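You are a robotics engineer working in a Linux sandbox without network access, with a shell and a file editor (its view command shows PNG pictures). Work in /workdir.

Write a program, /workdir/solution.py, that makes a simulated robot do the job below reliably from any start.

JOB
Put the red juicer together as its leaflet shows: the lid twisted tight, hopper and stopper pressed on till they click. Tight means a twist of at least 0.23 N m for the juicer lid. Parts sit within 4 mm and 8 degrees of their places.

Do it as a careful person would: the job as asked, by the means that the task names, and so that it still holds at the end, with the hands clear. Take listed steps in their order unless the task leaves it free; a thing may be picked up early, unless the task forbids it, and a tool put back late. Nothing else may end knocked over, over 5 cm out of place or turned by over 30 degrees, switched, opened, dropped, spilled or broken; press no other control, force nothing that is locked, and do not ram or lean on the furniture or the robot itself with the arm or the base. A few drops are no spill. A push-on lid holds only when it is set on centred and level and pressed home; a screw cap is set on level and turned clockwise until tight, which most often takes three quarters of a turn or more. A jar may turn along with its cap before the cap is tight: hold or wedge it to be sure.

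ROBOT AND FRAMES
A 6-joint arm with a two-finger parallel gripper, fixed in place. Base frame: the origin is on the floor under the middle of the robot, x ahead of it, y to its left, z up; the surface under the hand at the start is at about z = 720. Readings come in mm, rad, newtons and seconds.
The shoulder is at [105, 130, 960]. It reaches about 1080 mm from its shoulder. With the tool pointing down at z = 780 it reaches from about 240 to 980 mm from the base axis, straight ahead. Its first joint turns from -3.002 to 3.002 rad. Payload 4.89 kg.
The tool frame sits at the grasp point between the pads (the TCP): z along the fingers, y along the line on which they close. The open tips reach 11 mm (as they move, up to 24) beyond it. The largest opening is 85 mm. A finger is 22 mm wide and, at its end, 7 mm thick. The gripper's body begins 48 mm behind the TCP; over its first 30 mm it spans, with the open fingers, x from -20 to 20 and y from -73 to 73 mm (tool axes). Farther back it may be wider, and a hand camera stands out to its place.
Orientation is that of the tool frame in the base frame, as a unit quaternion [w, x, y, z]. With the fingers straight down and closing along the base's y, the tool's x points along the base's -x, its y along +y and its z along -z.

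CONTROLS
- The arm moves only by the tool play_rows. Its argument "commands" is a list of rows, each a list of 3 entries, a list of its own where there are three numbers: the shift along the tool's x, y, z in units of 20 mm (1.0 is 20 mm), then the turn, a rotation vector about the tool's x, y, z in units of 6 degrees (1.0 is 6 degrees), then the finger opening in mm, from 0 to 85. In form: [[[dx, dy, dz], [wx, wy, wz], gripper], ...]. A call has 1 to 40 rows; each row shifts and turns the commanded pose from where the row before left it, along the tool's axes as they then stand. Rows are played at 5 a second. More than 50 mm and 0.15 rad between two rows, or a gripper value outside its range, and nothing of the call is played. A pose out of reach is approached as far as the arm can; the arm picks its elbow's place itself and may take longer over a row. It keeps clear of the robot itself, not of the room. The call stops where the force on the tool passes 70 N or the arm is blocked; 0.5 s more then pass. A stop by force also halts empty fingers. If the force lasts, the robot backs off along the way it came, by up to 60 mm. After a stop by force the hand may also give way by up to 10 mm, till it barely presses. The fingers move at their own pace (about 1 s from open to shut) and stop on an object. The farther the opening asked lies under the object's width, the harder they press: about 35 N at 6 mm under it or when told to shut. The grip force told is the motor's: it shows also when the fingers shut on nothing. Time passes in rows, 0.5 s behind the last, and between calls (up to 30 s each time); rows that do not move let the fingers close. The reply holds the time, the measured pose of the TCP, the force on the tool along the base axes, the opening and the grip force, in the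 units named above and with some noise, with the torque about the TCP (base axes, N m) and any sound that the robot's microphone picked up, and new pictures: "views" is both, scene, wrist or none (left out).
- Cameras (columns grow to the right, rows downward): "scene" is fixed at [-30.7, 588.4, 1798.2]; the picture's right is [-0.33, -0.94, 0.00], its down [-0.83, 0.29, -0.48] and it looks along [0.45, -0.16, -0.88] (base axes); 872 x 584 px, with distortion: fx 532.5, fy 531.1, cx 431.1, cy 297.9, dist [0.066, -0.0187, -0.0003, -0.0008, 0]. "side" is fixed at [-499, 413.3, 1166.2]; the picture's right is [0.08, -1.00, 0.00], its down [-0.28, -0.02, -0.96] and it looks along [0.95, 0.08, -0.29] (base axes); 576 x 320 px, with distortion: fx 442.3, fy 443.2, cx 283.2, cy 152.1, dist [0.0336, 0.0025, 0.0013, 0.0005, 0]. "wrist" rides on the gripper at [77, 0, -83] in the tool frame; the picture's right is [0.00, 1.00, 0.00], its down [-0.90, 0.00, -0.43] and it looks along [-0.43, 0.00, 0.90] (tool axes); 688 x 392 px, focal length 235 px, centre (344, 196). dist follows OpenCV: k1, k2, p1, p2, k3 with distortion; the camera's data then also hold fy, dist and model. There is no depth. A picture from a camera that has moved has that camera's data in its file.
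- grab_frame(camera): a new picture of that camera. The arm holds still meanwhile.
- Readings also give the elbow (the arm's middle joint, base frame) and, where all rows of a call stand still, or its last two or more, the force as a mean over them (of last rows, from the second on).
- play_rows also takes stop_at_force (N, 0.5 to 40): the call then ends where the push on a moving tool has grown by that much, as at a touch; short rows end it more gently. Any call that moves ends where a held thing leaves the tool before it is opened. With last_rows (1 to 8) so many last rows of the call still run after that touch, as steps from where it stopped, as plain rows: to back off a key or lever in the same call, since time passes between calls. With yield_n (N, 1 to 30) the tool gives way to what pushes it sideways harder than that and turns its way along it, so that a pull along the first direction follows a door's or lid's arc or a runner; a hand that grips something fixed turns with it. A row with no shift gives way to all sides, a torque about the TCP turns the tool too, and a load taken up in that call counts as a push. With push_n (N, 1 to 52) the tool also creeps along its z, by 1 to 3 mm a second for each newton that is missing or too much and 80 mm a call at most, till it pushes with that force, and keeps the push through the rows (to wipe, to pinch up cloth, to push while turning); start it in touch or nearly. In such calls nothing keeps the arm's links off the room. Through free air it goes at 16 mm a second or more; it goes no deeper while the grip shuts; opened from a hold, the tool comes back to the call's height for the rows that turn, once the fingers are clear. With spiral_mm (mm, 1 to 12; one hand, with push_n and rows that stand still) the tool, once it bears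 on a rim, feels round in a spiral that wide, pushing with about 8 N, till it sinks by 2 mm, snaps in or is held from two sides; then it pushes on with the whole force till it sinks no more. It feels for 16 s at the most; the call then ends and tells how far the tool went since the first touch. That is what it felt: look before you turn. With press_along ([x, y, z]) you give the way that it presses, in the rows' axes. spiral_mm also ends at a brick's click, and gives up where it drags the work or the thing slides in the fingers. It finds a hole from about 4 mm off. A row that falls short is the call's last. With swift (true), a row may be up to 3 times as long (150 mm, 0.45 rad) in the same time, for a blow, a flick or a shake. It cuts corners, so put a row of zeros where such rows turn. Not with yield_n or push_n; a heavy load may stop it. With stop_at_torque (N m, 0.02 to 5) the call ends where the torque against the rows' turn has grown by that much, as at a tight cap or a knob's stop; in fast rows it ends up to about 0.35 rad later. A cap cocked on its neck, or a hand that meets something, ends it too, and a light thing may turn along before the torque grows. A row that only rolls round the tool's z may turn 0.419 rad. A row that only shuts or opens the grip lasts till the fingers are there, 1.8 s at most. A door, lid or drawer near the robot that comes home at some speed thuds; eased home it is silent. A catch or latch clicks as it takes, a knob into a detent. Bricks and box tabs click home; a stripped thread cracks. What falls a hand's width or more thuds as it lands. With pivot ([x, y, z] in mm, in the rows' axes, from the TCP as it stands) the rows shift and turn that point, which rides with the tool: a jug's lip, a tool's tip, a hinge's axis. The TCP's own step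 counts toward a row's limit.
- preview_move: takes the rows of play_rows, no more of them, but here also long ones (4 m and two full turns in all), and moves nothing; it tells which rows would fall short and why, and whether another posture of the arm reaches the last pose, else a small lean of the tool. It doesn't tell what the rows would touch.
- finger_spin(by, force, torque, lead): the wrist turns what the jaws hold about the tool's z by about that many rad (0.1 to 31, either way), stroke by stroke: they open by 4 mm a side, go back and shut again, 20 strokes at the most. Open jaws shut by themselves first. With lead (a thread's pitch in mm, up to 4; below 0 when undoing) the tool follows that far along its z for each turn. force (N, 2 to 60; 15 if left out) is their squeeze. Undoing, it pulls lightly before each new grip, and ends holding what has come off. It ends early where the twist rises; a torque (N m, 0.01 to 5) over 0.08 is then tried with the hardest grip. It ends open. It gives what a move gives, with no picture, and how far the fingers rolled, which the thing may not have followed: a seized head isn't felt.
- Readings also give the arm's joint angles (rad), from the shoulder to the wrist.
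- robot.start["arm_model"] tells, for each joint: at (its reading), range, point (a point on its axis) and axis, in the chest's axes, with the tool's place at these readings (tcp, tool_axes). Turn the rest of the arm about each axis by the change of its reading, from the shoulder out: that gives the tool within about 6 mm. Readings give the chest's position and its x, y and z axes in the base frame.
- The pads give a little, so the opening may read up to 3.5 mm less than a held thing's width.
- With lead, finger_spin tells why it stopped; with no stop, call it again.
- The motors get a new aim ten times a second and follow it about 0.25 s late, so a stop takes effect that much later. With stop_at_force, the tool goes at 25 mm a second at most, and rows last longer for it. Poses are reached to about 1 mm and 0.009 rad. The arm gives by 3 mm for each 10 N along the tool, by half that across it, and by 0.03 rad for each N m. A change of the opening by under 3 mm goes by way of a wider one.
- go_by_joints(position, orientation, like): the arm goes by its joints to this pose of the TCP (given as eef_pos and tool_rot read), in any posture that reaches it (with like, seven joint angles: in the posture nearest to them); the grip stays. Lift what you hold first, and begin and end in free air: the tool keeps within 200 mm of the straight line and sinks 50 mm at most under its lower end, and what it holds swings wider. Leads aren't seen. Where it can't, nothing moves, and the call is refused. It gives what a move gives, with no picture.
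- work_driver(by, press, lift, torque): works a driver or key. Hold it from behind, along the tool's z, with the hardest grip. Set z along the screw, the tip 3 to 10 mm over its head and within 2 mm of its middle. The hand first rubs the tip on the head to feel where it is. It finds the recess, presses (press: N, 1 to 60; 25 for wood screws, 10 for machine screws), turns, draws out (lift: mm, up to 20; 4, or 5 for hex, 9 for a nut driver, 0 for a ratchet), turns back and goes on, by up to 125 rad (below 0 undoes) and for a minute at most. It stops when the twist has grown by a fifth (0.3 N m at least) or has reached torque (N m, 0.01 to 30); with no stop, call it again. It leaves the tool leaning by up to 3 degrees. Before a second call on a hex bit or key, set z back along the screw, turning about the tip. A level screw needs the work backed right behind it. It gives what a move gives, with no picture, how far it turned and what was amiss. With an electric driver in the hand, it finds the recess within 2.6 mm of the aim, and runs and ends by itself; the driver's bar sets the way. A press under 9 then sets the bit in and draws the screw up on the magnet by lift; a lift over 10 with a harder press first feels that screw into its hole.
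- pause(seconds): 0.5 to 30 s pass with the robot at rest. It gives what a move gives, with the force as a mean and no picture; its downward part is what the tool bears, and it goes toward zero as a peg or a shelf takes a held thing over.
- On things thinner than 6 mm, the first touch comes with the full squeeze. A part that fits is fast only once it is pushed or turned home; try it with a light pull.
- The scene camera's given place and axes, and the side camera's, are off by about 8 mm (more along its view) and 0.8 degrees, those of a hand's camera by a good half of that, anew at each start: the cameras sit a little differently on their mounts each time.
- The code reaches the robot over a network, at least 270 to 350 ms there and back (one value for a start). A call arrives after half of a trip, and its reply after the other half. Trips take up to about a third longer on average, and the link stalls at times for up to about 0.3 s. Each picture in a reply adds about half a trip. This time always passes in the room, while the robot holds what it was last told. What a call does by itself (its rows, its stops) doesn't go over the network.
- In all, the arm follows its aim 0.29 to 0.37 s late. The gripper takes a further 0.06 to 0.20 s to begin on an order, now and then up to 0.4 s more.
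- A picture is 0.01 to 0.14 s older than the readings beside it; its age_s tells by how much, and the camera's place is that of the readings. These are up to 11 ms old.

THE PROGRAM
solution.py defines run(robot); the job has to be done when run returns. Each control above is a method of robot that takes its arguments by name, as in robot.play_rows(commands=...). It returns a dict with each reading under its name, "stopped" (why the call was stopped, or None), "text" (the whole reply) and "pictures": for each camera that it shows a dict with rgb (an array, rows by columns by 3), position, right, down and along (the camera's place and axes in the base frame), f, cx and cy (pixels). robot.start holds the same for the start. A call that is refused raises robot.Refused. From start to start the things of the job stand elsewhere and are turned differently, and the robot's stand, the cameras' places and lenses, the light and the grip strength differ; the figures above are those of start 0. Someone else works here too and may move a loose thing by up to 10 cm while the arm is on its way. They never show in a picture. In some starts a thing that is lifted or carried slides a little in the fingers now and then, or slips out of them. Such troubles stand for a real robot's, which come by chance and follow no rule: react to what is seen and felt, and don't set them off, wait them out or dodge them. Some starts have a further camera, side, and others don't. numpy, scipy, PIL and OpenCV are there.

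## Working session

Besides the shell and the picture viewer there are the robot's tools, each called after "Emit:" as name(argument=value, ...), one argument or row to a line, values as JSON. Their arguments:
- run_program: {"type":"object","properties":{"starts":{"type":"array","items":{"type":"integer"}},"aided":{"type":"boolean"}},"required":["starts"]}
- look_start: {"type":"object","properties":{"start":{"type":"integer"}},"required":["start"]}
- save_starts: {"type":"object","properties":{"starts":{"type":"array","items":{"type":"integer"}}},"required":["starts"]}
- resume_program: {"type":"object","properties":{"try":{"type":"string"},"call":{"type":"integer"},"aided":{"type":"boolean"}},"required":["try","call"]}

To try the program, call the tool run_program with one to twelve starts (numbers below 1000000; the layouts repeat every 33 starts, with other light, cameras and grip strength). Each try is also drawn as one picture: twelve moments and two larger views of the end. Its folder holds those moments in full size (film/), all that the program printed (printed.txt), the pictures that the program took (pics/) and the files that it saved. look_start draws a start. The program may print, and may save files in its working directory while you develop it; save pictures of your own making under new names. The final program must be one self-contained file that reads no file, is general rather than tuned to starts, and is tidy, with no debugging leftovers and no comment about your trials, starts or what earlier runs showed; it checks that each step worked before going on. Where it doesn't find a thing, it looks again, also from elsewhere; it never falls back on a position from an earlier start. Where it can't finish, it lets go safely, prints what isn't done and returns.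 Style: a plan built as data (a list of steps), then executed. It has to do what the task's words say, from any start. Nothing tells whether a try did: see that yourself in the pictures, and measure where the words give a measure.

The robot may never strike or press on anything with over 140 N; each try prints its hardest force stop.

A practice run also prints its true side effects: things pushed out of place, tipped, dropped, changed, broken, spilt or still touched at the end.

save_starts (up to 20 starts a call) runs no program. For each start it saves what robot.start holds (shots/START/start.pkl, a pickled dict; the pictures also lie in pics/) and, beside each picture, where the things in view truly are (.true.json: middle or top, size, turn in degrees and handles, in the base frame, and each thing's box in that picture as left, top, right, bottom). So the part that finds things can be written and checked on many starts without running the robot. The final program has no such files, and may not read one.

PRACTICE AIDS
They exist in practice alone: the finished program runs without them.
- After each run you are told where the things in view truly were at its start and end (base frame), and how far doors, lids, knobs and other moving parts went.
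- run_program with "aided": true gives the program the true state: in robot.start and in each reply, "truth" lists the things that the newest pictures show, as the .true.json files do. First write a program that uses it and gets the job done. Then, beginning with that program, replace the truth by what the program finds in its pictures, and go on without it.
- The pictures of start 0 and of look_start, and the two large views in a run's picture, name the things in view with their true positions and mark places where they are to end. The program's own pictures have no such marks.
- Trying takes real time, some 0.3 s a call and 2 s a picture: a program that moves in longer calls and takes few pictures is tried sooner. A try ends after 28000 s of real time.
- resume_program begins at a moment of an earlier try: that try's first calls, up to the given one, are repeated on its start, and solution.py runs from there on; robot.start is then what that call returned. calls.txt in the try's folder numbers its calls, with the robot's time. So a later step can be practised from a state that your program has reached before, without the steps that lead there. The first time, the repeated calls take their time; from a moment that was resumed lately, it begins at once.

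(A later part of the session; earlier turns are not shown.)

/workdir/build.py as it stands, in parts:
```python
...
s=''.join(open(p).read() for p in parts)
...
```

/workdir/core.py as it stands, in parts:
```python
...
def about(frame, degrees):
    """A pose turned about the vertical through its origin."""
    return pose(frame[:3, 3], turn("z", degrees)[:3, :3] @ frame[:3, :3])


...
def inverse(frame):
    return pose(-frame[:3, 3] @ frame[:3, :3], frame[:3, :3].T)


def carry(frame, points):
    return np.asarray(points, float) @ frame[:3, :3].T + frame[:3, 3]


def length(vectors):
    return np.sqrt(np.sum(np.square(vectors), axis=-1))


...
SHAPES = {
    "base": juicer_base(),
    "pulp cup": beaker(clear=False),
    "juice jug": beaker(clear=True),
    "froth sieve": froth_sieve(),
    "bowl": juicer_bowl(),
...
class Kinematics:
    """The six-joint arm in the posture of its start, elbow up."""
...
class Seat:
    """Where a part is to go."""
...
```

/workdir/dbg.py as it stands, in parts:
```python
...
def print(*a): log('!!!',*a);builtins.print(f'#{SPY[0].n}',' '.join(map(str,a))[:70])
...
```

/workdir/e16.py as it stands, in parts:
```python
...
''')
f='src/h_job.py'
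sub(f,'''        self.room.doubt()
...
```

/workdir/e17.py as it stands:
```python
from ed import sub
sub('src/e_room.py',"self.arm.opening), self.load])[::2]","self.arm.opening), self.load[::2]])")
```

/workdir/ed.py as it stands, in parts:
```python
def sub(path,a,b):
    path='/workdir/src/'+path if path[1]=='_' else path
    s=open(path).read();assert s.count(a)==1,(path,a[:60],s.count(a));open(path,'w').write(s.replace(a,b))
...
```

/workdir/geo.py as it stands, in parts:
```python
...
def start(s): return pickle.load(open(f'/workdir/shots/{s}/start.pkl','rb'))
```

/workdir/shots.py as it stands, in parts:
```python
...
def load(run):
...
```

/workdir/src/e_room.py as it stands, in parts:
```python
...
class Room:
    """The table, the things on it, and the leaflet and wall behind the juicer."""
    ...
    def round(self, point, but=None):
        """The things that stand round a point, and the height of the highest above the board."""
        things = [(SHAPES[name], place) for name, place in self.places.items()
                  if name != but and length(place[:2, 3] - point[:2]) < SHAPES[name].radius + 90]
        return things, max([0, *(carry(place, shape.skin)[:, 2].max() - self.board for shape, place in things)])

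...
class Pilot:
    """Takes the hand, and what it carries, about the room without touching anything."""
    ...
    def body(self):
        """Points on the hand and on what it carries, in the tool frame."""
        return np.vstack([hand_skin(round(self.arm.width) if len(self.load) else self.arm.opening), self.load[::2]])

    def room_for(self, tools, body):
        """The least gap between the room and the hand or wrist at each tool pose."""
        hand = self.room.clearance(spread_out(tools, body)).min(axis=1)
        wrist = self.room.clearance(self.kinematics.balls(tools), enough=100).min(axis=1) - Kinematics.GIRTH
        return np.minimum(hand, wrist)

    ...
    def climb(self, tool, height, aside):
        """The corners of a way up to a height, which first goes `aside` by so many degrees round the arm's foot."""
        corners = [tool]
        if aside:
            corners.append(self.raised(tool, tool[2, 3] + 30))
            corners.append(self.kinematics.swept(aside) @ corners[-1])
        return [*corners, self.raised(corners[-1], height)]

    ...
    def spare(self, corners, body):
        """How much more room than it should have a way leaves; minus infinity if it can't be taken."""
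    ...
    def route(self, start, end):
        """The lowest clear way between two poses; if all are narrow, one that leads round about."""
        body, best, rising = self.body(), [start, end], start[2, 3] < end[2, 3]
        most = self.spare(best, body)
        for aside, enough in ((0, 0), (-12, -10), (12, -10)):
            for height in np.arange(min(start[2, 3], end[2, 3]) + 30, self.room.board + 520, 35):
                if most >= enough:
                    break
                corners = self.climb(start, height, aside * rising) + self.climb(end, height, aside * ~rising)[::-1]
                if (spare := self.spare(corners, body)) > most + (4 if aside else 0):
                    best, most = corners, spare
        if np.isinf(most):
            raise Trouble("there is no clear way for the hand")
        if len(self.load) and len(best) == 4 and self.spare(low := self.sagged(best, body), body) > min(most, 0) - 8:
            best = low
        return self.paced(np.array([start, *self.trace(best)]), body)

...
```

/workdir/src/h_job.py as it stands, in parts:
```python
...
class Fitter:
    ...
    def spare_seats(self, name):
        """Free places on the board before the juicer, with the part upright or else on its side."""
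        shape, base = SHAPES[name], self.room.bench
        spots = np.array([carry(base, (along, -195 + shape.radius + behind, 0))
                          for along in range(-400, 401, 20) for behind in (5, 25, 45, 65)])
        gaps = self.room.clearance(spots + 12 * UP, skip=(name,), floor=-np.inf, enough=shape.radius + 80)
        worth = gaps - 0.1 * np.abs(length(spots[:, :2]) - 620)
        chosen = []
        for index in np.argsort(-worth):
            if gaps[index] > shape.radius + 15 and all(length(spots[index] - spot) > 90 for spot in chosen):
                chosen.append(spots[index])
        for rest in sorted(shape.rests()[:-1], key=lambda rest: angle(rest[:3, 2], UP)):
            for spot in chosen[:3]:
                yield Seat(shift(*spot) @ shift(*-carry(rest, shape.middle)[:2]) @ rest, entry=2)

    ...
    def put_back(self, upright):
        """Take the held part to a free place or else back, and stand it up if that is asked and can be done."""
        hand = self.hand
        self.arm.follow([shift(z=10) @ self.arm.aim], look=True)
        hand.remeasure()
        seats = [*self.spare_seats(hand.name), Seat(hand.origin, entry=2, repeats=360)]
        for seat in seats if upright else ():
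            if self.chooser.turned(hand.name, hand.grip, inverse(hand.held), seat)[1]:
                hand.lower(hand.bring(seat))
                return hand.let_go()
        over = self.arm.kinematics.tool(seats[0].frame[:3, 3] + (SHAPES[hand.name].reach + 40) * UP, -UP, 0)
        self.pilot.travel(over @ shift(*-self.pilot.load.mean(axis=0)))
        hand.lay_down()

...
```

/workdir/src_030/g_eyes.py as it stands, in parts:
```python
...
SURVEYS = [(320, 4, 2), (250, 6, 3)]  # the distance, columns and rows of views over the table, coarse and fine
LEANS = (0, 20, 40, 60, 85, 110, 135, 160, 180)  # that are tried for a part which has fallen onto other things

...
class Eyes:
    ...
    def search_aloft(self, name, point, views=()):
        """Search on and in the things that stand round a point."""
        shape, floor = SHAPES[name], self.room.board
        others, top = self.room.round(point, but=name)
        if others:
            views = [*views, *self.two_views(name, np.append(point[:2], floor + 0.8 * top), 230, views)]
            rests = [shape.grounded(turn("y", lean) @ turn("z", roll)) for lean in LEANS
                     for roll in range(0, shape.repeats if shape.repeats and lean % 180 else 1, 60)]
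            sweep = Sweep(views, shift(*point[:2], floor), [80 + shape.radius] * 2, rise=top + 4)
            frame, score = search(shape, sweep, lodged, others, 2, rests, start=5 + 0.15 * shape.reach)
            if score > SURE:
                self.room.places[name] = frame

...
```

```bash
cd /workdir && cat src/c_find.py; grep -n '"pusher"\|"hopper"\|"lid"' -A4 src/a_shapes.py; sed -n '/def distance/,/^    def [a-z]*(self/p' src/a_shapes.py
```

```text
# ---------------------------------------------------------------- finding things

COLOURS = {  # ranges of hue (degrees), saturation and brightness
    "red": ((-14, 16), (0.45, 2), (0.1, 2)),
    "orange": ((17, 58), (0.6, 2), (0.3, 2)),
    "amber": ((22, 52), (0.57, 2), (0.25, 2)),
    "dark": ((-999, 999), (-1, 0.7), (-1, 0.36)),
    "grey": ((-999, 999), (-1, 0.4), (-1, 0.85)),
    "clear": ((-999, 999), (-1, 0.45), (0.27, 2)),
    "white": ((-999, 999), (-1, 0.33), (0.3, 2)),
    "print": ((-999, 999), (-1, 0.33), (0.6, 2)),
}


def has_colour(rgb, colour, pale=0.0):
    """How well each pixel fits a colour, from 0 to 1; it may be less saturated by `pale`."""
    hsv = cv2.cvtColor(rgb.astype(np.float32) / 255, cv2.COLOR_RGB2HSV)
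    hsv[..., 0] = (hsv[..., 0] + 180) % 360 - 180
    hsv[..., 1] *= 1 + 10 * np.maximum(hsv[..., 2] - 0.92, 0)  # bright light bleaches
    low, high = np.array(COLOURS[colour], np.float32).T
    low[1] -= pale
    return np.clip(0.5 + np.minimum(hsv - low, high - hsv) / np.float32([8, 0.14, 0.12]), 0, 1).min(axis=-1)


def colour_share(shape, frame, paint, views, others=()):
    """The share of a shape's painted points that show their colour; those seen at a slant count less."""
    (colour, points), found, expected = paint, 0.05, 0.1
    for view in views:
        shown = view.visible(shape, frame, points, others)[:, :3]
        if len(shown):
            toward = unit(carry(inverse(frame), view.camera[:3, 3]) - shown)
            weights = 0.05 + np.clip(shape.distance(shown + 6 * toward) / 6, 0, 1) ** 2
            found += has_colour(sample(view.rgb, view.project(carry(frame, shown))[None]), colour, 0.05)[0] @ weights
            expected += weights.sum()
    return found / expected


def likeness(shape, frame, views, others=()):
    """How well the pictures show a shape at a pose, by edges and colour: over 0.4 or so if it is there."""
    return agreement(shape, frame, views, others) * min(1.0, 0.3 + 1.2 * colour_share(shape, frame, shape.paint,
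                                                                                      views, others))


class Sweep:
    """What the pictures show on level planes over a patch of the table, for shapes up to `rise` above it."""

    CELL, LAYER = 2.0, 8.0
    DEPTH, BORDER = 19, 60  # how many layers and cells a shape may reach

    def __init__(self, views, middle, half, rise=0.0):
        self.views, self.colours = views, {}
        self.corner = middle @ shift(-half[0], -half[1])
        self.size = (int(rise / self.LAYER) + 1, *(int(2 * side / self.CELL) for side in half[::-1]))
        pictures = [cv2.GaussianBlur(view.rgb, (3, 3), 0.6) for view in views]
        self.edges = self.volume(pictures, self.doubled, 2)

    @staticmethod
    def doubled(picture, view):
        """The direction of a picture's edges as a doubled angle, whatever their contrast."""
        xx, xy, yy = cv2.split(edge_tensor(picture, view.grain, shadows=4))
        return np.array([xx - yy, 2 * xy]) / (cv2.dilate(xx + yy, np.ones((5, 5))) + 1.5)

    def volume(self, images, feature, count):
        """A feature of the views' images on all planes, as a mean over the views that show each cell."""
        lifts, height, width = self.size
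        volume = np.zeros((count, lifts + self.DEPTH, height + 2 * self.BORDER, width + 2 * self.BORDER), np.float32)
        for index in range(volume.shape[1]):
            plane = self.corner @ shift(z=index * self.LAYER) @ np.diag([self.CELL, self.CELL, 0, 1])[:, [0, 1, 3]]
            sums, weights = np.zeros((count, height, width), np.float32), np.float32(0.3)
            for view, image in zip(self.views, images):
                shown = view.laid_flat(view.free, plane, (width, height))
                if shown.any():
                    sums += shown * feature(view.laid_flat(image, plane, (width, height)), view)
                    weights = weights + shown
            for part, inner in zip(sums / weights, volume[:, index, self.BORDER:-self.BORDER, self.BORDER:]):
                inner[:, :width] = cv2.GaussianBlur(part, (0, 0), 1.2)
        return volume

    def colour(self, name):
        if name not in self.colours:
            images = [has_colour(view.rgb, name) for view in self.views]
            self.colours = {name: self.volume(images, lambda image, view: image, 1)[0]}
        return self.colours[name]

    def gather(self, volume, points, weights):
        """For each cell, the weighted sum of a volume at points round it."""
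        steps = np.rint(points[:, ::-1] / (self.LAYER, self.CELL, self.CELL)).astype(int)
        steps = np.clip(steps + (0, self.BORDER, self.BORDER), 0, np.subtract(volume.shape, self.size))
        steps, index = np.unique(steps, axis=0, return_inverse=True)
        total = np.zeros(self.size, np.float32)
        for step, weight in zip(steps, np.bincount(index.ravel(), weights).astype(np.float32)):
            if abs(weight) > 0.1:
                total += weight * volume[tuple(map(slice, step, step + self.size))]
        return total

    def template(self, shape, rest, samples):
        """Samples of a resting shape, with the share of views from above that show each."""
        back = inverse(rest)
        eyes = [(170 * np.cos(t), 170 * np.sin(t), 380) for t in np.arange(6) * np.pi / 3]
        weights = np.mean([~shape.hides(samples[:, :3], carry(back, eye), True) for eye in eyes], axis=0)
        return carry(rest, samples[:, :3]), samples[:, 3:] @ rest[:3, :3].T, weights

    def guesses(self, shape, rest):
        """The poses at which a shape that rests in this way fits, the best first."""
        rest = shift(*-carry(rest, shape.middle)[:2]) @ rest
        points, along, weights = self.template(shape, rest, shape.outline(carry(inverse(rest), (1, 1, 900))))
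        weights = weights * (np.abs(along[:, 2]) < 0.6)
        painted, _, shown = self.template(shape, rest, shape.paint[1])
        upright = abs(rest[2, 2]) > 0.99
        yaws = np.arange(0, (shape.repeats or 1) if upright else 360, 12 if upright else 18)
        maps = np.zeros((len(yaws), *self.size), np.float32)
        for yaw, scores in zip(yaws, maps):
            doubled = 2 * (np.arctan2(along[:, 1], along[:, 0]) + np.radians(yaw + 90))
            edges = sum(self.gather(volume, carry(turn("z", yaw), points), weights * part)
                        for volume, part in zip(self.edges, (np.cos(doubled), np.sin(doubled))))
            colour = self.gather(self.colour(shape.paint[0]), carry(turn("z", yaw), painted), shown)
            scores[:] = edges / weights.sum() * (0.15 + (colour + 0.01) / (shown.sum() + 0.02))
        tops = maximum_filter(maps, (len(yaws) if upright else 5, 3, 15, 15), mode=["wrap"] + 3 * ["nearest"])
        peaks = (maps == tops) & (maps > 0)
        for index, lift, row, column in np.argwhere(peaks)[np.argsort(-maps[peaks])][:300]:
            place = shift(column * self.CELL, row * self.CELL, lift * self.LAYER)
            yield self.corner @ place @ turn("z", yaws[index]) @ rest


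def apart(shape, frame, others):
    """Whether a shape would lie neither within one of the others, nor round it, nor through it."""
    middle, skin = carry(frame, shape.middle), carry(frame, shape.skin)
    return all(length((middle - carry(place, other.middle))[:2]) > 0.6 * max(shape.radius, min(other.radius, 64))
               and np.mean(other.distance(carry(inverse(place), skin)) < 0) < 0.07 for other, place in others
               if length(middle - carry(place, other.middle)) < shape.reach + other.reach)


def lodged(shape, frame, others):
    """Whether a shape would rest on the others or in them, neither floating nor sunk into their walls."""
    skin = carry(frame, shape.skin[::2])
    gaps = np.min([0 * skin[:, 0] + 99, *(other.distance(carry(inverse(place), skin)) for other, place in others)], 0)
    return gaps.min() < 8 and np.mean(gaps < -6) < 0.05


def best_views(views, shape, frame, count=4):
    """The views that show most of a shape, from nearest."""
    points = carry(frame, shape.edges[::3, :3])
    worth = [view.shows(points).mean() ** 2 / length(view.camera[:3, 3] - frame[:3, 3]) for view in views]
    return [views[index] for index in np.argsort(worth)[::-1][:count] if worth[index] > 0]


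def search(shape, sweep, possible, others=(), count=3, rests=None, start=7.0):
    """The `possible` pose that suits a shape best, with its likeness. Guesses may be off by `start` mm."""
    found = [(None, 0.0)]

    def guesses():
        for rest in rests or shape.rests():
            ranked = (guess for guess in sweep.guesses(shape, rest) if possible(shape, guess, others))
            yield from ((guess, start) for guess in islice(ranked, count if abs(rest[2, 2]) > 0.99 else 2 * count))
        dice = np.random.default_rng(0)
        for frame, score in count * found[:5]:  # near misses are shaken up
            if score > 0.12:
                jolt = pose(shape.middle + dice.normal(0, 0.15 * shape.reach, 3), spin(dice.normal(0, 0.2, 3)))
                yield frame @ jolt @ shift(*-shape.middle), max(start, 0.25 * shape.reach)

    for guess, error in guesses():
        views = best_views(sweep.views, shape, guess)
        near = [(other, place) for other, place in others if length(place[:2, 3] - guess[:2, 3]) < 300]
        if views:
            pixels = error * views[0].focal / length(views[0].camera[:3, 3] - guess[:3, 3])
            frame = fit(shape, guess, views, near, pixels, slack=(9, 9, 6, 12, 12, 15))[0]
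            if possible(shape, frame, near):
                found.append((frame, likeness(shape, frame, views, near) * (1.0 if frame[2, 2] > 0.95 else 0.88)))
                found.sort(key=lambda entry: -entry[1])
        if found[0][1] > 0.5:
            break
    return found[0]
293:    "lid": round_shape([(61, 0), (64, 0), (64, 35), (23, 35), (23, 85), (19, 85), (19, 32), (61, 32)],
294-                       [(63.7, 34.4), (22.8, 85), (19.1, 85), (19, 34), (64, 0), (64, 5)],
295-                       [(23, 37, 23, 83), (64, 6, 64, 33)], "clear", [(42, 35)]),
296:    "hopper": round_shape([(23.5, 0), (27, 0), (27, 19), (51, 44), (47, 44), (22, 19), (19.2, 19), (19.2, 14),
297-                           (23.5, 14)], [(50.8, 44), (46.9, 44), (19.2, 18.7), (27, 0)],
298-                          [(27, 1, 27, 18), (28, 20, 50, 43)], "dark", [(35, 32), (27.1, 9)]),
299:    "pusher": round_shape([(0, 0), (18, 0), (18, 52), (22.5, 52), (22.5, 55), (13, 56), (13, 86), (11.3, 88), (0, 88)],
300-                          [(22.7, 53.6), (11.4, 87.8), (17.8, 0.7), (18, 52)], [(18, 3, 18, 50), (13, 58, 13, 85)],
301-                          "white", [(6, 88), (18.1, 25), (13.1, 72)]),
302-    "packing ring": round_shape(post(16, 0, 11, 6), [(15.8, 11), (6, 11), (16, 0)], (), "white", [(11, 11)]),
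303-    "stopper": round_shape([(0, 0), (5.3, 0), (5.3, 9), (9.3, 9), (9.3, 22), (8.4, 23), (0, 23)],
    def distance(self, points):
        x = np.abs(points[..., 0] - self.at[0]) - self.core[0]
        y = np.abs(points[..., 1] - self.at[1]) - self.core[1]
        r = np.maximum(x, y)
        if not self.square:
            r = np.hypot(np.maximum(x, 0), np.maximum(y, 0)) + np.minimum(r, 0)
        i, j = (r - self.low[0]) / self.CELL, (points[..., 2] - self.low[1]) / self.CELL
        row, column = np.clip(i, 0, self.table.shape[0] - 1), np.clip(j, 0, self.table.shape[1] - 1)
        return (self.table[(row + 0.5).astype(int), (column + 0.5).astype(int)]
                + np.hypot(i - row, j - column) * self.CELL)

    def skin(self, step=9.0):
    def distance(self, points):
        return np.min([solid.distance(points) for solid in self.solids], axis=0)

    def hides(self, points, eye, own=False):
```

```bash
cd /workdir && grep -h "search_aloft" runs/0*/log.txt | grep True | cut -c1-140; grep -l "search_aloft.*True" runs/0*/log.txt; awk '/===== hub seal/{f=1} /===== wiper/{f=0} f' runs/031_start190/log.txt | cut -c1-170 | head -40; awk '/===== stopper/{f=1} /===== pulp/{f=0} f' runs/031_start190/log.txt | cut -c1-170 | head -40
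```

```text
search_aloft pulp cup [518. 504. 728.] True 587.2,399.0,743.2 y155 t10.3
search_aloft auger [538. 579. 728.] True 533.0,575.4,879.3 y0 t0.7
search_aloft auger [536. 579. 728.] True 537.0,580.5,894.4 y-1 t14.9
search_aloft froth sieve [652. 391. 728.] True 654.5,395.2,820.6 y136 t8.0
search_aloft pulp cup [553. 445. 761.] True 535.4,434.3,800.0 y135 t92.8
search_aloft froth sieve [582. 390. 728.] True 580.9,390.8,814.6 y136 t0.7
search_aloft hub seal [602. 508. 728.] True 591.7,507.0,884.1 y-160 t57.3
search_aloft froth sieve [654. 463. 728.] True 659.2,469.0,821.0 y135 t10.9
search_aloft wiper frame [678. 508. 894.] True 677.4,507.4,919.4 y-180 t178.6
search_aloft wiper frame [536. 579. 728.] True 536.7,577.3,867.0 y-176 t0.7
search_aloft wiper frame [536. 579. 728.] True 537.0,577.8,866.3 y0 t1.0
search_aloft froth sieve [618. 497. 728.] True 617.3,496.3,813.5 y134 t0.6
search_aloft froth sieve [581. 392. 728.] True 580.1,391.0,814.2 y135 t0.4
search_aloft pusher [536. 508. 728.] True 535.4,504.6,1011.1 y-95 t154.1
search_aloft pusher [536. 508. 728.] True 533.7,506.7,1013.7 y178 t155.1
search_aloft hub seal [499. 473. 728.] True 500.2,472.4,867.3 y0 t0.3
runs/015_start50/log.txt
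runs/015_start60/log.txt
runs/017_start80/log.txt
runs/018_start85/log.txt
runs/018_start92/log.txt
runs/018_start94/log.txt
runs/020_start111/log.txt
runs/020_start119/log.txt
runs/021_start100/log.txt
runs/022_start100/log.txt
runs/024_start153/log.txt
runs/031_start189/log.txt
runs/031_start191/log.txt
===== hub seal
  #79 play18P  [375.6,478.9,785.4]F[-0.2,0.0,-0.5] w85.1
  #80 play40  [388.6,470.8,920.8]F[0.6,0.0,0.2] w85.1
  #81 play7P  [387.9,473.0,785.0]F[0.1,0.1,-0.4] w85.1
measure hub seal 398.1,491.6,728.0 y-45 t0.0 0.61
!!! aside hub seal
pick hub seal w37.4 pitch20 roll-3
  #82 play28P  [383.3,476.1,800.5]F[0.2,-0.3,-0.1] w51.9
measure hub seal 398.2,491.4,727.8 y-45 t0.0 0.6
  #83 play1 stop6 [389.0,486.3,764.6]F[-0.1,-0.5,0.5] w51.9
  #84 play2P stop6 [392.9,486.1,754.4]F[0.3,0.7,-0.5] w51.9
  #85 play4  [392.9,486.1,754.4]F[0.0,-0.1,-0.1] w37.4
  #86 play3P  [393.8,485.2,788.9]F[-0.5,-0.6,0.5] w37.4
inhand [0.3,0.6,1.1]r[0.6,0.2,-0.0] at 399.1,489.9,762.8 y-45 t0.5 0.54
!!! the hub seal sits badly in the fingers
  #87 play2P  [393.8,485.2,798.8]F[-0.4,-0.1,-1.0] w37.4
inhand [0.4,0.1,1.4]r[0.5,0.2,-0.0] at 398.9,489.5,773.0 y-45 t0.3 0.58
  #88 play30P  [614.8,164.1,770.2]F[0.2,0.4,-0.6] w37.4
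inhand [0.1,1.1,0.5]r[0.7,0.3,-0.0] at 607.7,189.8,762.7 y-165 t89.9 0.48
lower 607.7,188.3,746.7 y-165 t90.0 drop 0.0
  #89 play2 stop6 [615.9,162.7,758.9]F[-0.8,-0.2,0.8] w37.4
  #90 play2 stop6 [614.1,162.0,758.9]F[-0.7,0.4,-0.5] w37.4
  #91 play2 stop6 [614.1,162.2,758.9]F[0.4,0.7,-0.5] w37.4
  #92 play2P stop5 [615.4,163.2,754.4]F[-0.1,-0.5,1.2] w37.4 stopped in row 2: FORCE
inhand [0.1,1.3,0.5]r[1.1,0.3,-0.0] at 608.3,189.0,746.7 y-165 t89.5 0.5
lowered [-0.8,-0.0,-0.6]r[0.5,0.0,-0.0]
  #93 play3  [615.4,163.2,754.4]F[0.3,-1.3,1.0] w39.9
  #94 play1 stop12 [627.3,122.2,769.6]F[-0.5,-0.3,0.2] w39.9
===== hub seal
  #95 play16P  [616.1,175.2,803.6]F[1.0,-0.2,0.3] w85.4
  #96 play14P  [617.1,192.6,803.5]F[-0.2,0.1,-0.5] w85.4
measure hub seal 606.1,187.3,746.1 y-159 t89.5 0.52
!!! aside hub seal
pick hub seal w37.4 pitch20 roll24
  #97 play29P  [631.8,120.0,770.0]F[0.6,0.1,-0.6] w51.2
measure hub seal 605.8,187.2,746.3 y-160 t89.3 0.53
  #98 play1 stop6 [619.2,152.8,755.8]F[1.1,0.0,-0.2] w51.2
  #99 play2P stop6 [615.0,161.8,753.6]F[0.0,-0.9,0.8] w51.2
  #100 play4  [615.0,161.8,753.5]F[-0.8,-0.8,0.2] w38.1
  #101 play3P  [612.6,160.9,788.9]F[0.5,0.3,-0.4] w38.1
===== stopper
  #230 play16P  [400.7,380.7,790.6]F[-1.2,-0.3,0.6] w85.4
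  #231 play12P  [399.9,373.4,790.5]F[0.2,0.2,-0.4] w85.4
measure stopper 387.2,377.9,727.6 y-45 t3.8 0.67
  #232 play28P  [532.6,478.3,997.7]F[0.1,-1.2,-0.4] w85.4
  #233 play6P  [578.4,527.3,992.6]F[0.3,-0.4,-0.2] w85.4
spout 464.6,579.1,862.7 y-44 t0.0 -44.25977218025461
pick stopper w18.6 pitch12 roll3
  #234 play26P  [379.6,373.2,812.4]F[-0.1,-0.9,0.3] w32.4
measure stopper 387.1,377.8,727.7 y-45 t4.1 0.65
  #235 play1 stop6 [383.9,376.2,773.6]F[-0.1,0.1,0.4] w32.4
  #236 play2P stop6 [386.9,376.2,766.2]F[-0.7,0.4,-0.3] w32.4
  #237 play4  [386.9,376.3,766.5]F[-0.4,0.3,2.4] w18.5
  #238 play3P  [386.7,376.0,801.0]F[0.2,0.4,0.2] w18.5
inhand [0.1,1.1,-1.0]r[2.9,-0.2,0.1] at 388.6,377.7,761.8 y-45 t1.5 0.43
  route tight [35, 40, 40, 40, 40, 40, 40, 40, 40, 40, 40, 40, 40, 40, 40, 40, 35, 30, 29, 26, 25, 25, 26, 19, 14, 13, 8, 2, 2, 4, 2, 6]
  #239 play32P  [533.0,509.5,936.6]F[0.6,0.0,-0.2] w18.5
inhand [-0.6,0.1,0.8]r[9.5,-2.0,0.2] at 532.2,511.5,899.3 y31 t6.8 0.39
!!! the stopper sits badly in the fingers
  #240 play2P  [533.0,509.4,946.4]F[0.4,0.1,0.2] w18.5
inhand [-0.7,-0.1,1.0]r[9.1,-1.9,0.2] at 532.1,511.2,909.4 y31 t6.5 0.37
  #241 play34P  [254.4,565.9,783.6]F[-0.3,-0.2,0.4] w18.5
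inhand [-0.5,-0.0,0.9]r[8.8,-1.8,0.2] at 253.9,563.9,746.5 y0 t0.3 0.36
lower 252.8,563.8,728.2 y0 t0.0 drop 0.0
  #242 play2 stop6 [253.2,565.9,770.2]F[0.5,-0.8,0.1] w18.5
  #243 play2P stop5 [252.5,566.0,766.9]F[0.6,0.0,1.0] w18.5 stopped in row 2: FORCE
inhand [-0.3,0.1,0.6]r[7.9,-1.6,0.2] at 251.8,564.3,729.4 y0 t1.0 0.32
lowered [-0.9,0.6,1.3]r[-0.8,0.7,0.1]
  #244 play3  [252.4,566.0,767.0]F[-0.4,0.6,0.2] w26.2
  #245 play1 stop12 [252.1,563.7,811.8]F[0.5,-0.1,-0.1] w26.2
===== stopper
  #246 play2P  [260.4,573.7,793.7]F[-0.7,0.0,0.2] w85.1
  #247 play12P  [246.9,584.9,790.8]F[0.9,0.2,0.7] w85.1
measure stopper 251.9,564.7,727.2 y0 t0.0 0.55
  #248 play22P  [530.8,477.1,1000.5]F[0.1,0.1,0.1] w85.1
  #249 play6P  [578.4,526.8,994.2]F[-0.4,-0.8,1.1] w85.1
spout 464.8,579.3,863.0 y-44 t0.0 -44.336925651218586
pick stopper w18.6 pitch12 roll-2
  #250 play31P  [245.6,552.9,811.6]F[-0.5,0.0,0.7] w32.2
measure stopper 251.9,564.7,727.3 y0 t0.0 0.54
```

```bash
cd /workdir && cp -r src src_031 && cat > e18.py <<'E'
from ed import sub
f='src/e_room.py'
sub(f,'''        body, best, rising = self.body(), [start, end], start[2, 3] < end[2, 3]
''','''        body, best = self.body(), [start, end]
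''')
sub(f,'''        for aside, enough in ((0, 0), (-12, -10), (12, -10)):
            for height in np.arange(min(start[2, 3], end[2, 3]) + 30, self.room.board + 520, 35):
                if most >= enough:
                    break
                corners = self.climb(start, height, aside * rising) + self.climb(end, height, aside * ~rising)[::-1]
                if (spare := self.spare(corners, body)) > most + (4 if aside else 0):
''','''        for leave, arrive in ((0, 0), (-12, 0), (12, 0), (0, -12), (0, 12)):
            detour = bool(leave or arrive)
            for height in np.arange(min(start[2, 3], end[2, 3]) + 30, self.room.board + 520, 35):
                if most >= -10 * detour:
                    break
                corners = self.climb(start, height, leave) + self.climb(end, height, arrive)[::-1]
                if (spare := self.spare(corners, body)) > most + 4 * detour:
''')
f='src/h_job.py'
sub(f,"@ rest, entry=2)","@ rest, entry=4)")
sub(f,"Seat(hand.origin, entry=2,","Seat(hand.origin, entry=4,")
sub('src/g_eyes.py',"LEANS = (0, 20, 40, 60, 85, 110, 135, 160, 180)  #","LEANS = (0, 20, 40, 60, 85, 110)  #")
sub('src/g_eyes.py',"shape.repeats and lean % 180 else","shape.repeats and lean else")
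sub('src/c_find.py','''in them, neither floating nor sunk into their walls."""''','''in them, not floating, upside down or sunk into their walls."""''')
sub('src/c_find.py',"return gaps.min() < 8 and np.mean(gaps < -6) < 0.05","return gaps.min() < 8 and frame[2, 2] > -0.6 and np.mean(gaps < -6) < 0.05")
E
PYTHONPATH=. python3 e18.py && python3 build.py dbg.py && cat > t63.py <<'E'
from shots import *
import types,glob,time,re
st=pickle.load(open(sorted(glob.glob('shots/*/start.pkl'))[0],'rb'))
kin=Kinematics(st)
for run in ['031_start190','031_start188','031_start216','031_start192','030_start183']:
    S,ALL,view,mount,places=load(run)
    H=[s for s in S if s[0]=='hand']
    for a,b in zip(H,H[1:]):
        T0,T1=ALL[a[1]][1],ALL[b[1]][1]
        if a[2]==b[2] and b[1]-a[1]<=2 and length(T0[:3,3]-T1[:3,3])>100:
            room=Room();room.places=dict(a[4]);room.bench=room.places['base'].copy()
            if room.bench[:2,1]@room.bench[:2,3]<0: room.bench=about(room.bench,180)
            P=Pilot(types.SimpleNamespace(kinematics=kin,opening=0.0,width=ALL[a[1]][2]),room)
            P.load=carry(inverse(T0)@a[3],SHAPES[a[2]].skin)
            t=time.time();w=P.route(T0,T1);t=time.time()-t
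            g=P.room_for(np.array([T0,*w]),P.body())
            print(run,a[2],a[1],len(w),f'{t:.1f}s','ends',g[[0,-1]].round(),'min',g[1:-1].min().round(), g.round().astype(int).tolist() if g[1:-1].min()<10 else '')
E
python3 t63.py | cut -c1-250; grep -n "search_aloft wiper frame.*t178" -B8 -A12 runs/020_start119/log.txt | cut -c1-150
```

```text
031_start190 pulp cup 24 34 0.6s ends [35. 10.] min 10.0 
031_start190 juice jug 40 25 0.4s ends [27. 10.] min 10.0 [27, 40, 40, 32, 27, 26, 35, 34, 32, 31, 29, 28, 28, 28, 29, 31, 32, 14, 10, 10, 10, 10, 10, 10, 10, 10]
031_start190 froth sieve 55 14 0.1s ends [34.  9.] min 9.0 [34, 38, 34, 34, 36, 34, 29, 31, 32, 25, 20, 14, 9, 9, 9]
031_start190 bowl 69 16 0.3s ends [34. 16.] min 19.0 
031_start190 hub seal 87 16 0.1s ends [24. 11.] min 20.0 
031_start190 hub seal 101 23 0.2s ends [32. 18.] min 27.0 
031_start190 hub seal 113 22 0.3s ends [35.  6.] min 6.0 [35, 40, 40, 40, 40, 40, 40, 40, 40, 40, 40, 40, 40, 40, 38, 40, 40, 28, 19, 12, 7, 6, 6]
031_start190 wiper frame 127 24 0.4s ends [25. 16.] min 20.0 
031_start190 strainer 143 16 0.3s ends [36. 30.] min 23.0 
031_start190 auger 159 15 0.2s ends [10. 25.] min 25.0 
031_start190 lid 179 20 0.4s ends [25.  6.] min 15.0 
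031_start190 hopper 204 24 0.5s ends [28. 17.] min 26.0 
031_start190 pusher 222 38 1.3s ends [27. 14.] min 20.0 
031_start190 stopper 238 24 0.5s ends [34.  5.] min 5.0 [34, 37, 36, 29, 40, 40, 28, 35, 28, 21, 18, 15, 13, 11, 9, 7, 7, 6, 5, 5, 5, 5, 5, 5, 5]
031_start190 stopper 240 31 0.5s ends [ 2. 19.] min 1.0 [2, 1, 4, 11, 12, 16, 23, 23, 23, 23, 28, 28, 28, 34, 34, 36, 27, 25, 33, 30, 35, 39, 40, 40, 40, 40, 40, 40, 40, 39, 29, 19]
031_start190 stopper 254 32 0.6s ends [34.  9.] min 4.0 [34, 40, 40, 40, 40, 40, 40, 40, 40, 40, 39, 35, 30, 32, 27, 26, 27, 32, 28, 27, 29, 25, 28, 23, 16, 13, 12, 7, 4, 6, 7, 6, 9]
031_start188 pusher 24 26 0.5s ends [27. 17.] min 23.0 
031_start188 pulp cup 36 32 0.5s ends [32. 10.] min 10.0 [32, 29, 36, 35, 32, 32, 35, 40, 40, 40, 40, 40, 37, 28, 32, 28, 28, 26, 36, 38, 32, 28, 28, 31, 14, 10, 10, 10, 10, 10, 10, 10, 10]
031_start188 juice jug 51 24 0.3s ends [28.  9.] min 9.0 [28, 29, 35, 40, 40, 40, 40, 30, 35, 31, 30, 31, 32, 20, 11, 9, 9, 9, 9, 9, 9, 9, 9, 9, 9]
031_start188 froth sieve 67 15 0.1s ends [35. 10.] min 10.0 [35, 39, 33, 29, 33, 32, 35, 33, 37, 37, 38, 36, 23, 10, 10, 10]
031_start188 bowl 81 17 0.3s ends [33. 15.] min 20.0 
031_start188 hub seal 98 21 0.3s ends [29.  6.] min 6.0 [29, 30, 26, 28, 27, 35, 40, 40, 40, 40, 40, 34, 23, 34, 31, 37, 37, 35, 26, 15, 6, 6]
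031_start188 wiper frame 112 22 0.3s ends [34. 18.] min 24.0 
031_start188 strainer 127 16 0.2s ends [34. 31.] min 18.0 
031_start188 auger 142 16 0.3s ends [28. 25.] min 29.0 
031_start188 lid 161 20 0.3s ends [34.  8.] min 17.0 
031_start188 hopper 185 24 0.4s ends [28. 16.] min 27.0 
031_start188 pusher 200 28 0.8s ends [26. 12.] min 22.0 
031_start188 stopper 219 17 0.3s ends [35. 12.] min 15.0 
031_start216 pulp cup 24 34 0.4s ends [36.  9.] min 9.0 [36, 36, 36, 36, 27, 22, 26, 40, 40, 40, 40, 34, 36, 31, 31, 26, 27, 27, 30, 31, 31, 31, 34, 22, 11, 9, 9, 9, 9, 9, 9, 9, 9, 9, 9]
031_start216 juice jug 39 37 0.3s ends [35.  9.] min 9.0 [35, 35, 35, 35, 35, 35, 35, 35, 35, 34, 32, 31, 30, 28, 37, 36, 34, 34, 34, 34, 34, 34, 34, 31, 26, 23, 21, 19, 18, 17, 16, 14, 12, 11, 9, 9, 9, 9]
031_start216 froth sieve 57 21 0.2s ends [24.  9.] min 9.0 [24, 35, 33, 32, 34, 31, 30, 30, 40, 31, 34, 29, 23, 21, 19, 19, 19, 20, 14, 12, 9, 9]
031_start216 bowl 71 16 0.3s ends [33. 16.] min 19.0 
031_start216 hub seal 86 18 0.2s ends [18.  4.] min 4.0 [18, 27, 40, 40, 40, 40, 40, 40, 40, 40, 38, 37, 40, 28, 18, 12, 6, 4, 4]
031_start216 wiper frame 103 25 0.4s ends [34. 16.] min 22.0 
031_start216 strainer 118 17 0.3s ends [28. 28.] min 27.0 
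031_start216 auger 136 15 0.3s ends [28. 25.] min 24.0 
031_start216 lid 155 20 0.3s ends [34.  9.] min 18.0 
031_start216 hopper 178 23 0.4s ends [35. 17.] min 23.0 
031_start216 pusher 194 24 0.5s ends [13. 13.] min 14.0 
031_start216 stopper 212 22 0.7s ends [25. 16.] min 13.0 
031_start192 pulp cup 22 31 0.3s ends [26.  8.] min 8.0 [26, 37, 40, 40, 40, 38, 28, 24, 36, 32, 29, 33, 32, 30, 27, 27, 28, 28, 29, 31, 19, 9, 8, 8, 8, 8, 8, 8, 8, 8, 8, 8]
031_start192 juice jug 37 21 0.2s ends [35. 10.] min 10.0 [35, 40, 36, 30, 33, 33, 33, 32, 32, 33, 33, 35, 39, 25, 10, 10, 10, 10, 10, 10, 10, 10]
031_start192 froth sieve 51 14 0.1s ends [24.  9.] min 9.0 [24, 24, 28, 30, 38, 37, 27, 38, 38, 38, 29, 19, 9, 9, 9]
031_start192 bowl 71 17 0.3s ends [29. 17.] min 27.0 
031_start192 hub seal 85 18 0.2s ends [35.  6.] min 6.0 [35, 39, 40, 40, 40, 40, 40, 33, 36, 27, 29, 26, 31, 30, 19, 13, 8, 6, 6]
031_start192 wiper frame 101 24 0.4s ends [26. 16.] min 23.0 
031_start192 strainer 117 15 0.2s ends [34. 30.] min 37.0 
031_start192 auger 133 12 0.2s ends [26. 25.] min 22.0 
031_start192 lid 152 21 0.4s ends [34.  7.] min 17.0 
031_start192 hopper 174 24 0.4s ends [35. 17.] min 23.0 
031_start192 pusher 189 20 0.4s ends [26. 13.] min 23.0 
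031_start192 stopper 206 17 0.6s ends [26. 13.] min 15.0 
030_start183 pulp cup 22 35 0.5s ends [35.  9.] min 9.0 [35, 35, 35, 37, 28, 22, 31, 28, 27, 27, 32, 40, 40, 37, 28, 29, 28, 27, 37, 36, 27, 28, 28, 31, 19, 10, 9, 9, 9, 9, 9, 9, 9, 9, 9, 9]
030_start183 juice jug 36 36 0.3s ends [35. 10.] min 10.0 [35, 35, 35, 35, 35, 35, 35, 35, 35, 31, 30, 30, 29, 36, 35, 34, 34, 34, 34, 34, 34, 34, 32, 26, 24, 21, 20, 18, 17, 16, 14, 13, 11, 10, 10, 10, 10]
030_start183 froth sieve 53 21 0.2s ends [23. 10.] min 10.0 
030_start183 bowl 68 16 0.3s ends [30. 15.] min 19.0 
030_start183 hub seal 83 18 0.2s ends [19.  5.] min 5.0 [19, 27, 40, 40, 40, 40, 40, 40, 40, 40, 37, 37, 40, 27, 18, 12, 7, 5, 5]
030_start183 wiper frame 97 25 0.4s ends [36. 17.] min 20.0 
030_start183 strainer 112 18 0.3s ends [28. 29.] min 27.0 
030_start183 auger 127 15 0.3s ends [29. 24.] min 23.0 
030_start183 lid 147 19 0.3s ends [34.  7.] min 17.0 
030_start183 hopper 171 23 0.4s ends [34. 17.] min 26.0 
030_start183 pusher 188 24 0.5s ends [13. 14.] min 12.0 
030_start183 pusher 205 26 0.5s ends [ 9. 16.] min 19.0 
030_start183 pusher 217 24 0.4s ends [35. 14.] min 22.0 
030_start183 stopper 238 21 0.7s ends [28. 12.] min 10.0 [28, 36, 40, 40, 40, 40, 40, 38, 40, 33, 28, 29, 28, 28, 29, 31, 27, 25, 14, 10, 10, 12]
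216-  #128 play16P  [676.3,509.5,980.6]F[0.0,-0.2,-2.0] w85.1
217-measure wiper frame 677.9,507.6,867.3 y-44 t0.0 0.24
218-search_round wiper frame [678. 508. 894.] 180 False 677.9,507.6,867.3 y-44 t0.0
219-  #129 play4P  [646.8,544.1,1080.9]F[-1.0,-0.5,-0.2] w85.1
220-  #130 play15P  [652.5,464.8,1081.2]F[0.2,-0.4,-0.4] w85.1
221-search_round wiper frame [678. 508. 894.] 300 False None
222-  #131 play4P  [665.0,491.5,1033.8]F[-0.4,0.7,0.3] w85.1
223-  #132 play17P  [697.5,505.1,1033.3]F[0.1,0.0,-0.3] w85.1
224:search_aloft wiper frame [678. 508. 894.] True 677.4,507.4,919.4 y-180 t178.6
225-  #133 play5P  [680.0,507.0,979.8]F[-0.3,0.0,0.5] w85.1
226-  #134 play15P  [676.2,505.7,980.6]F[0.2,-0.3,-0.6] w85.1
227-measure wiper frame 677.0,508.6,867.4 y180 t0.0 0.44
228-search_round wiper frame [677. 509. 894.] 180 False 677.0,508.6,867.4 y180 t0.0
229-SITS wiper frame True [-1.3  0.1  0.2] tilt 0.0 yaw -135.8 click False
230-SITS wiper frame True [-1.3  0.1  0.2] tilt 0.0 yaw -135.8 click False
231-===== strainer
232-  #135 play17P  [932.9,111.2,858.6]F[-0.7,-0.7,0.3] w85.1
233-  #136 play15P  [941.2,110.0,858.3]F[-0.3,-0.1,-0.1] w85.1
234-measure strainer 937.5,114.7,727.9 y-45 t0.0 0.69
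235-pick strainer w13.5 pitch0 roll-29
236-  #137 play17P  [913.7,155.0,865.5]F[0.0,0.0,0.4] w31.1
```

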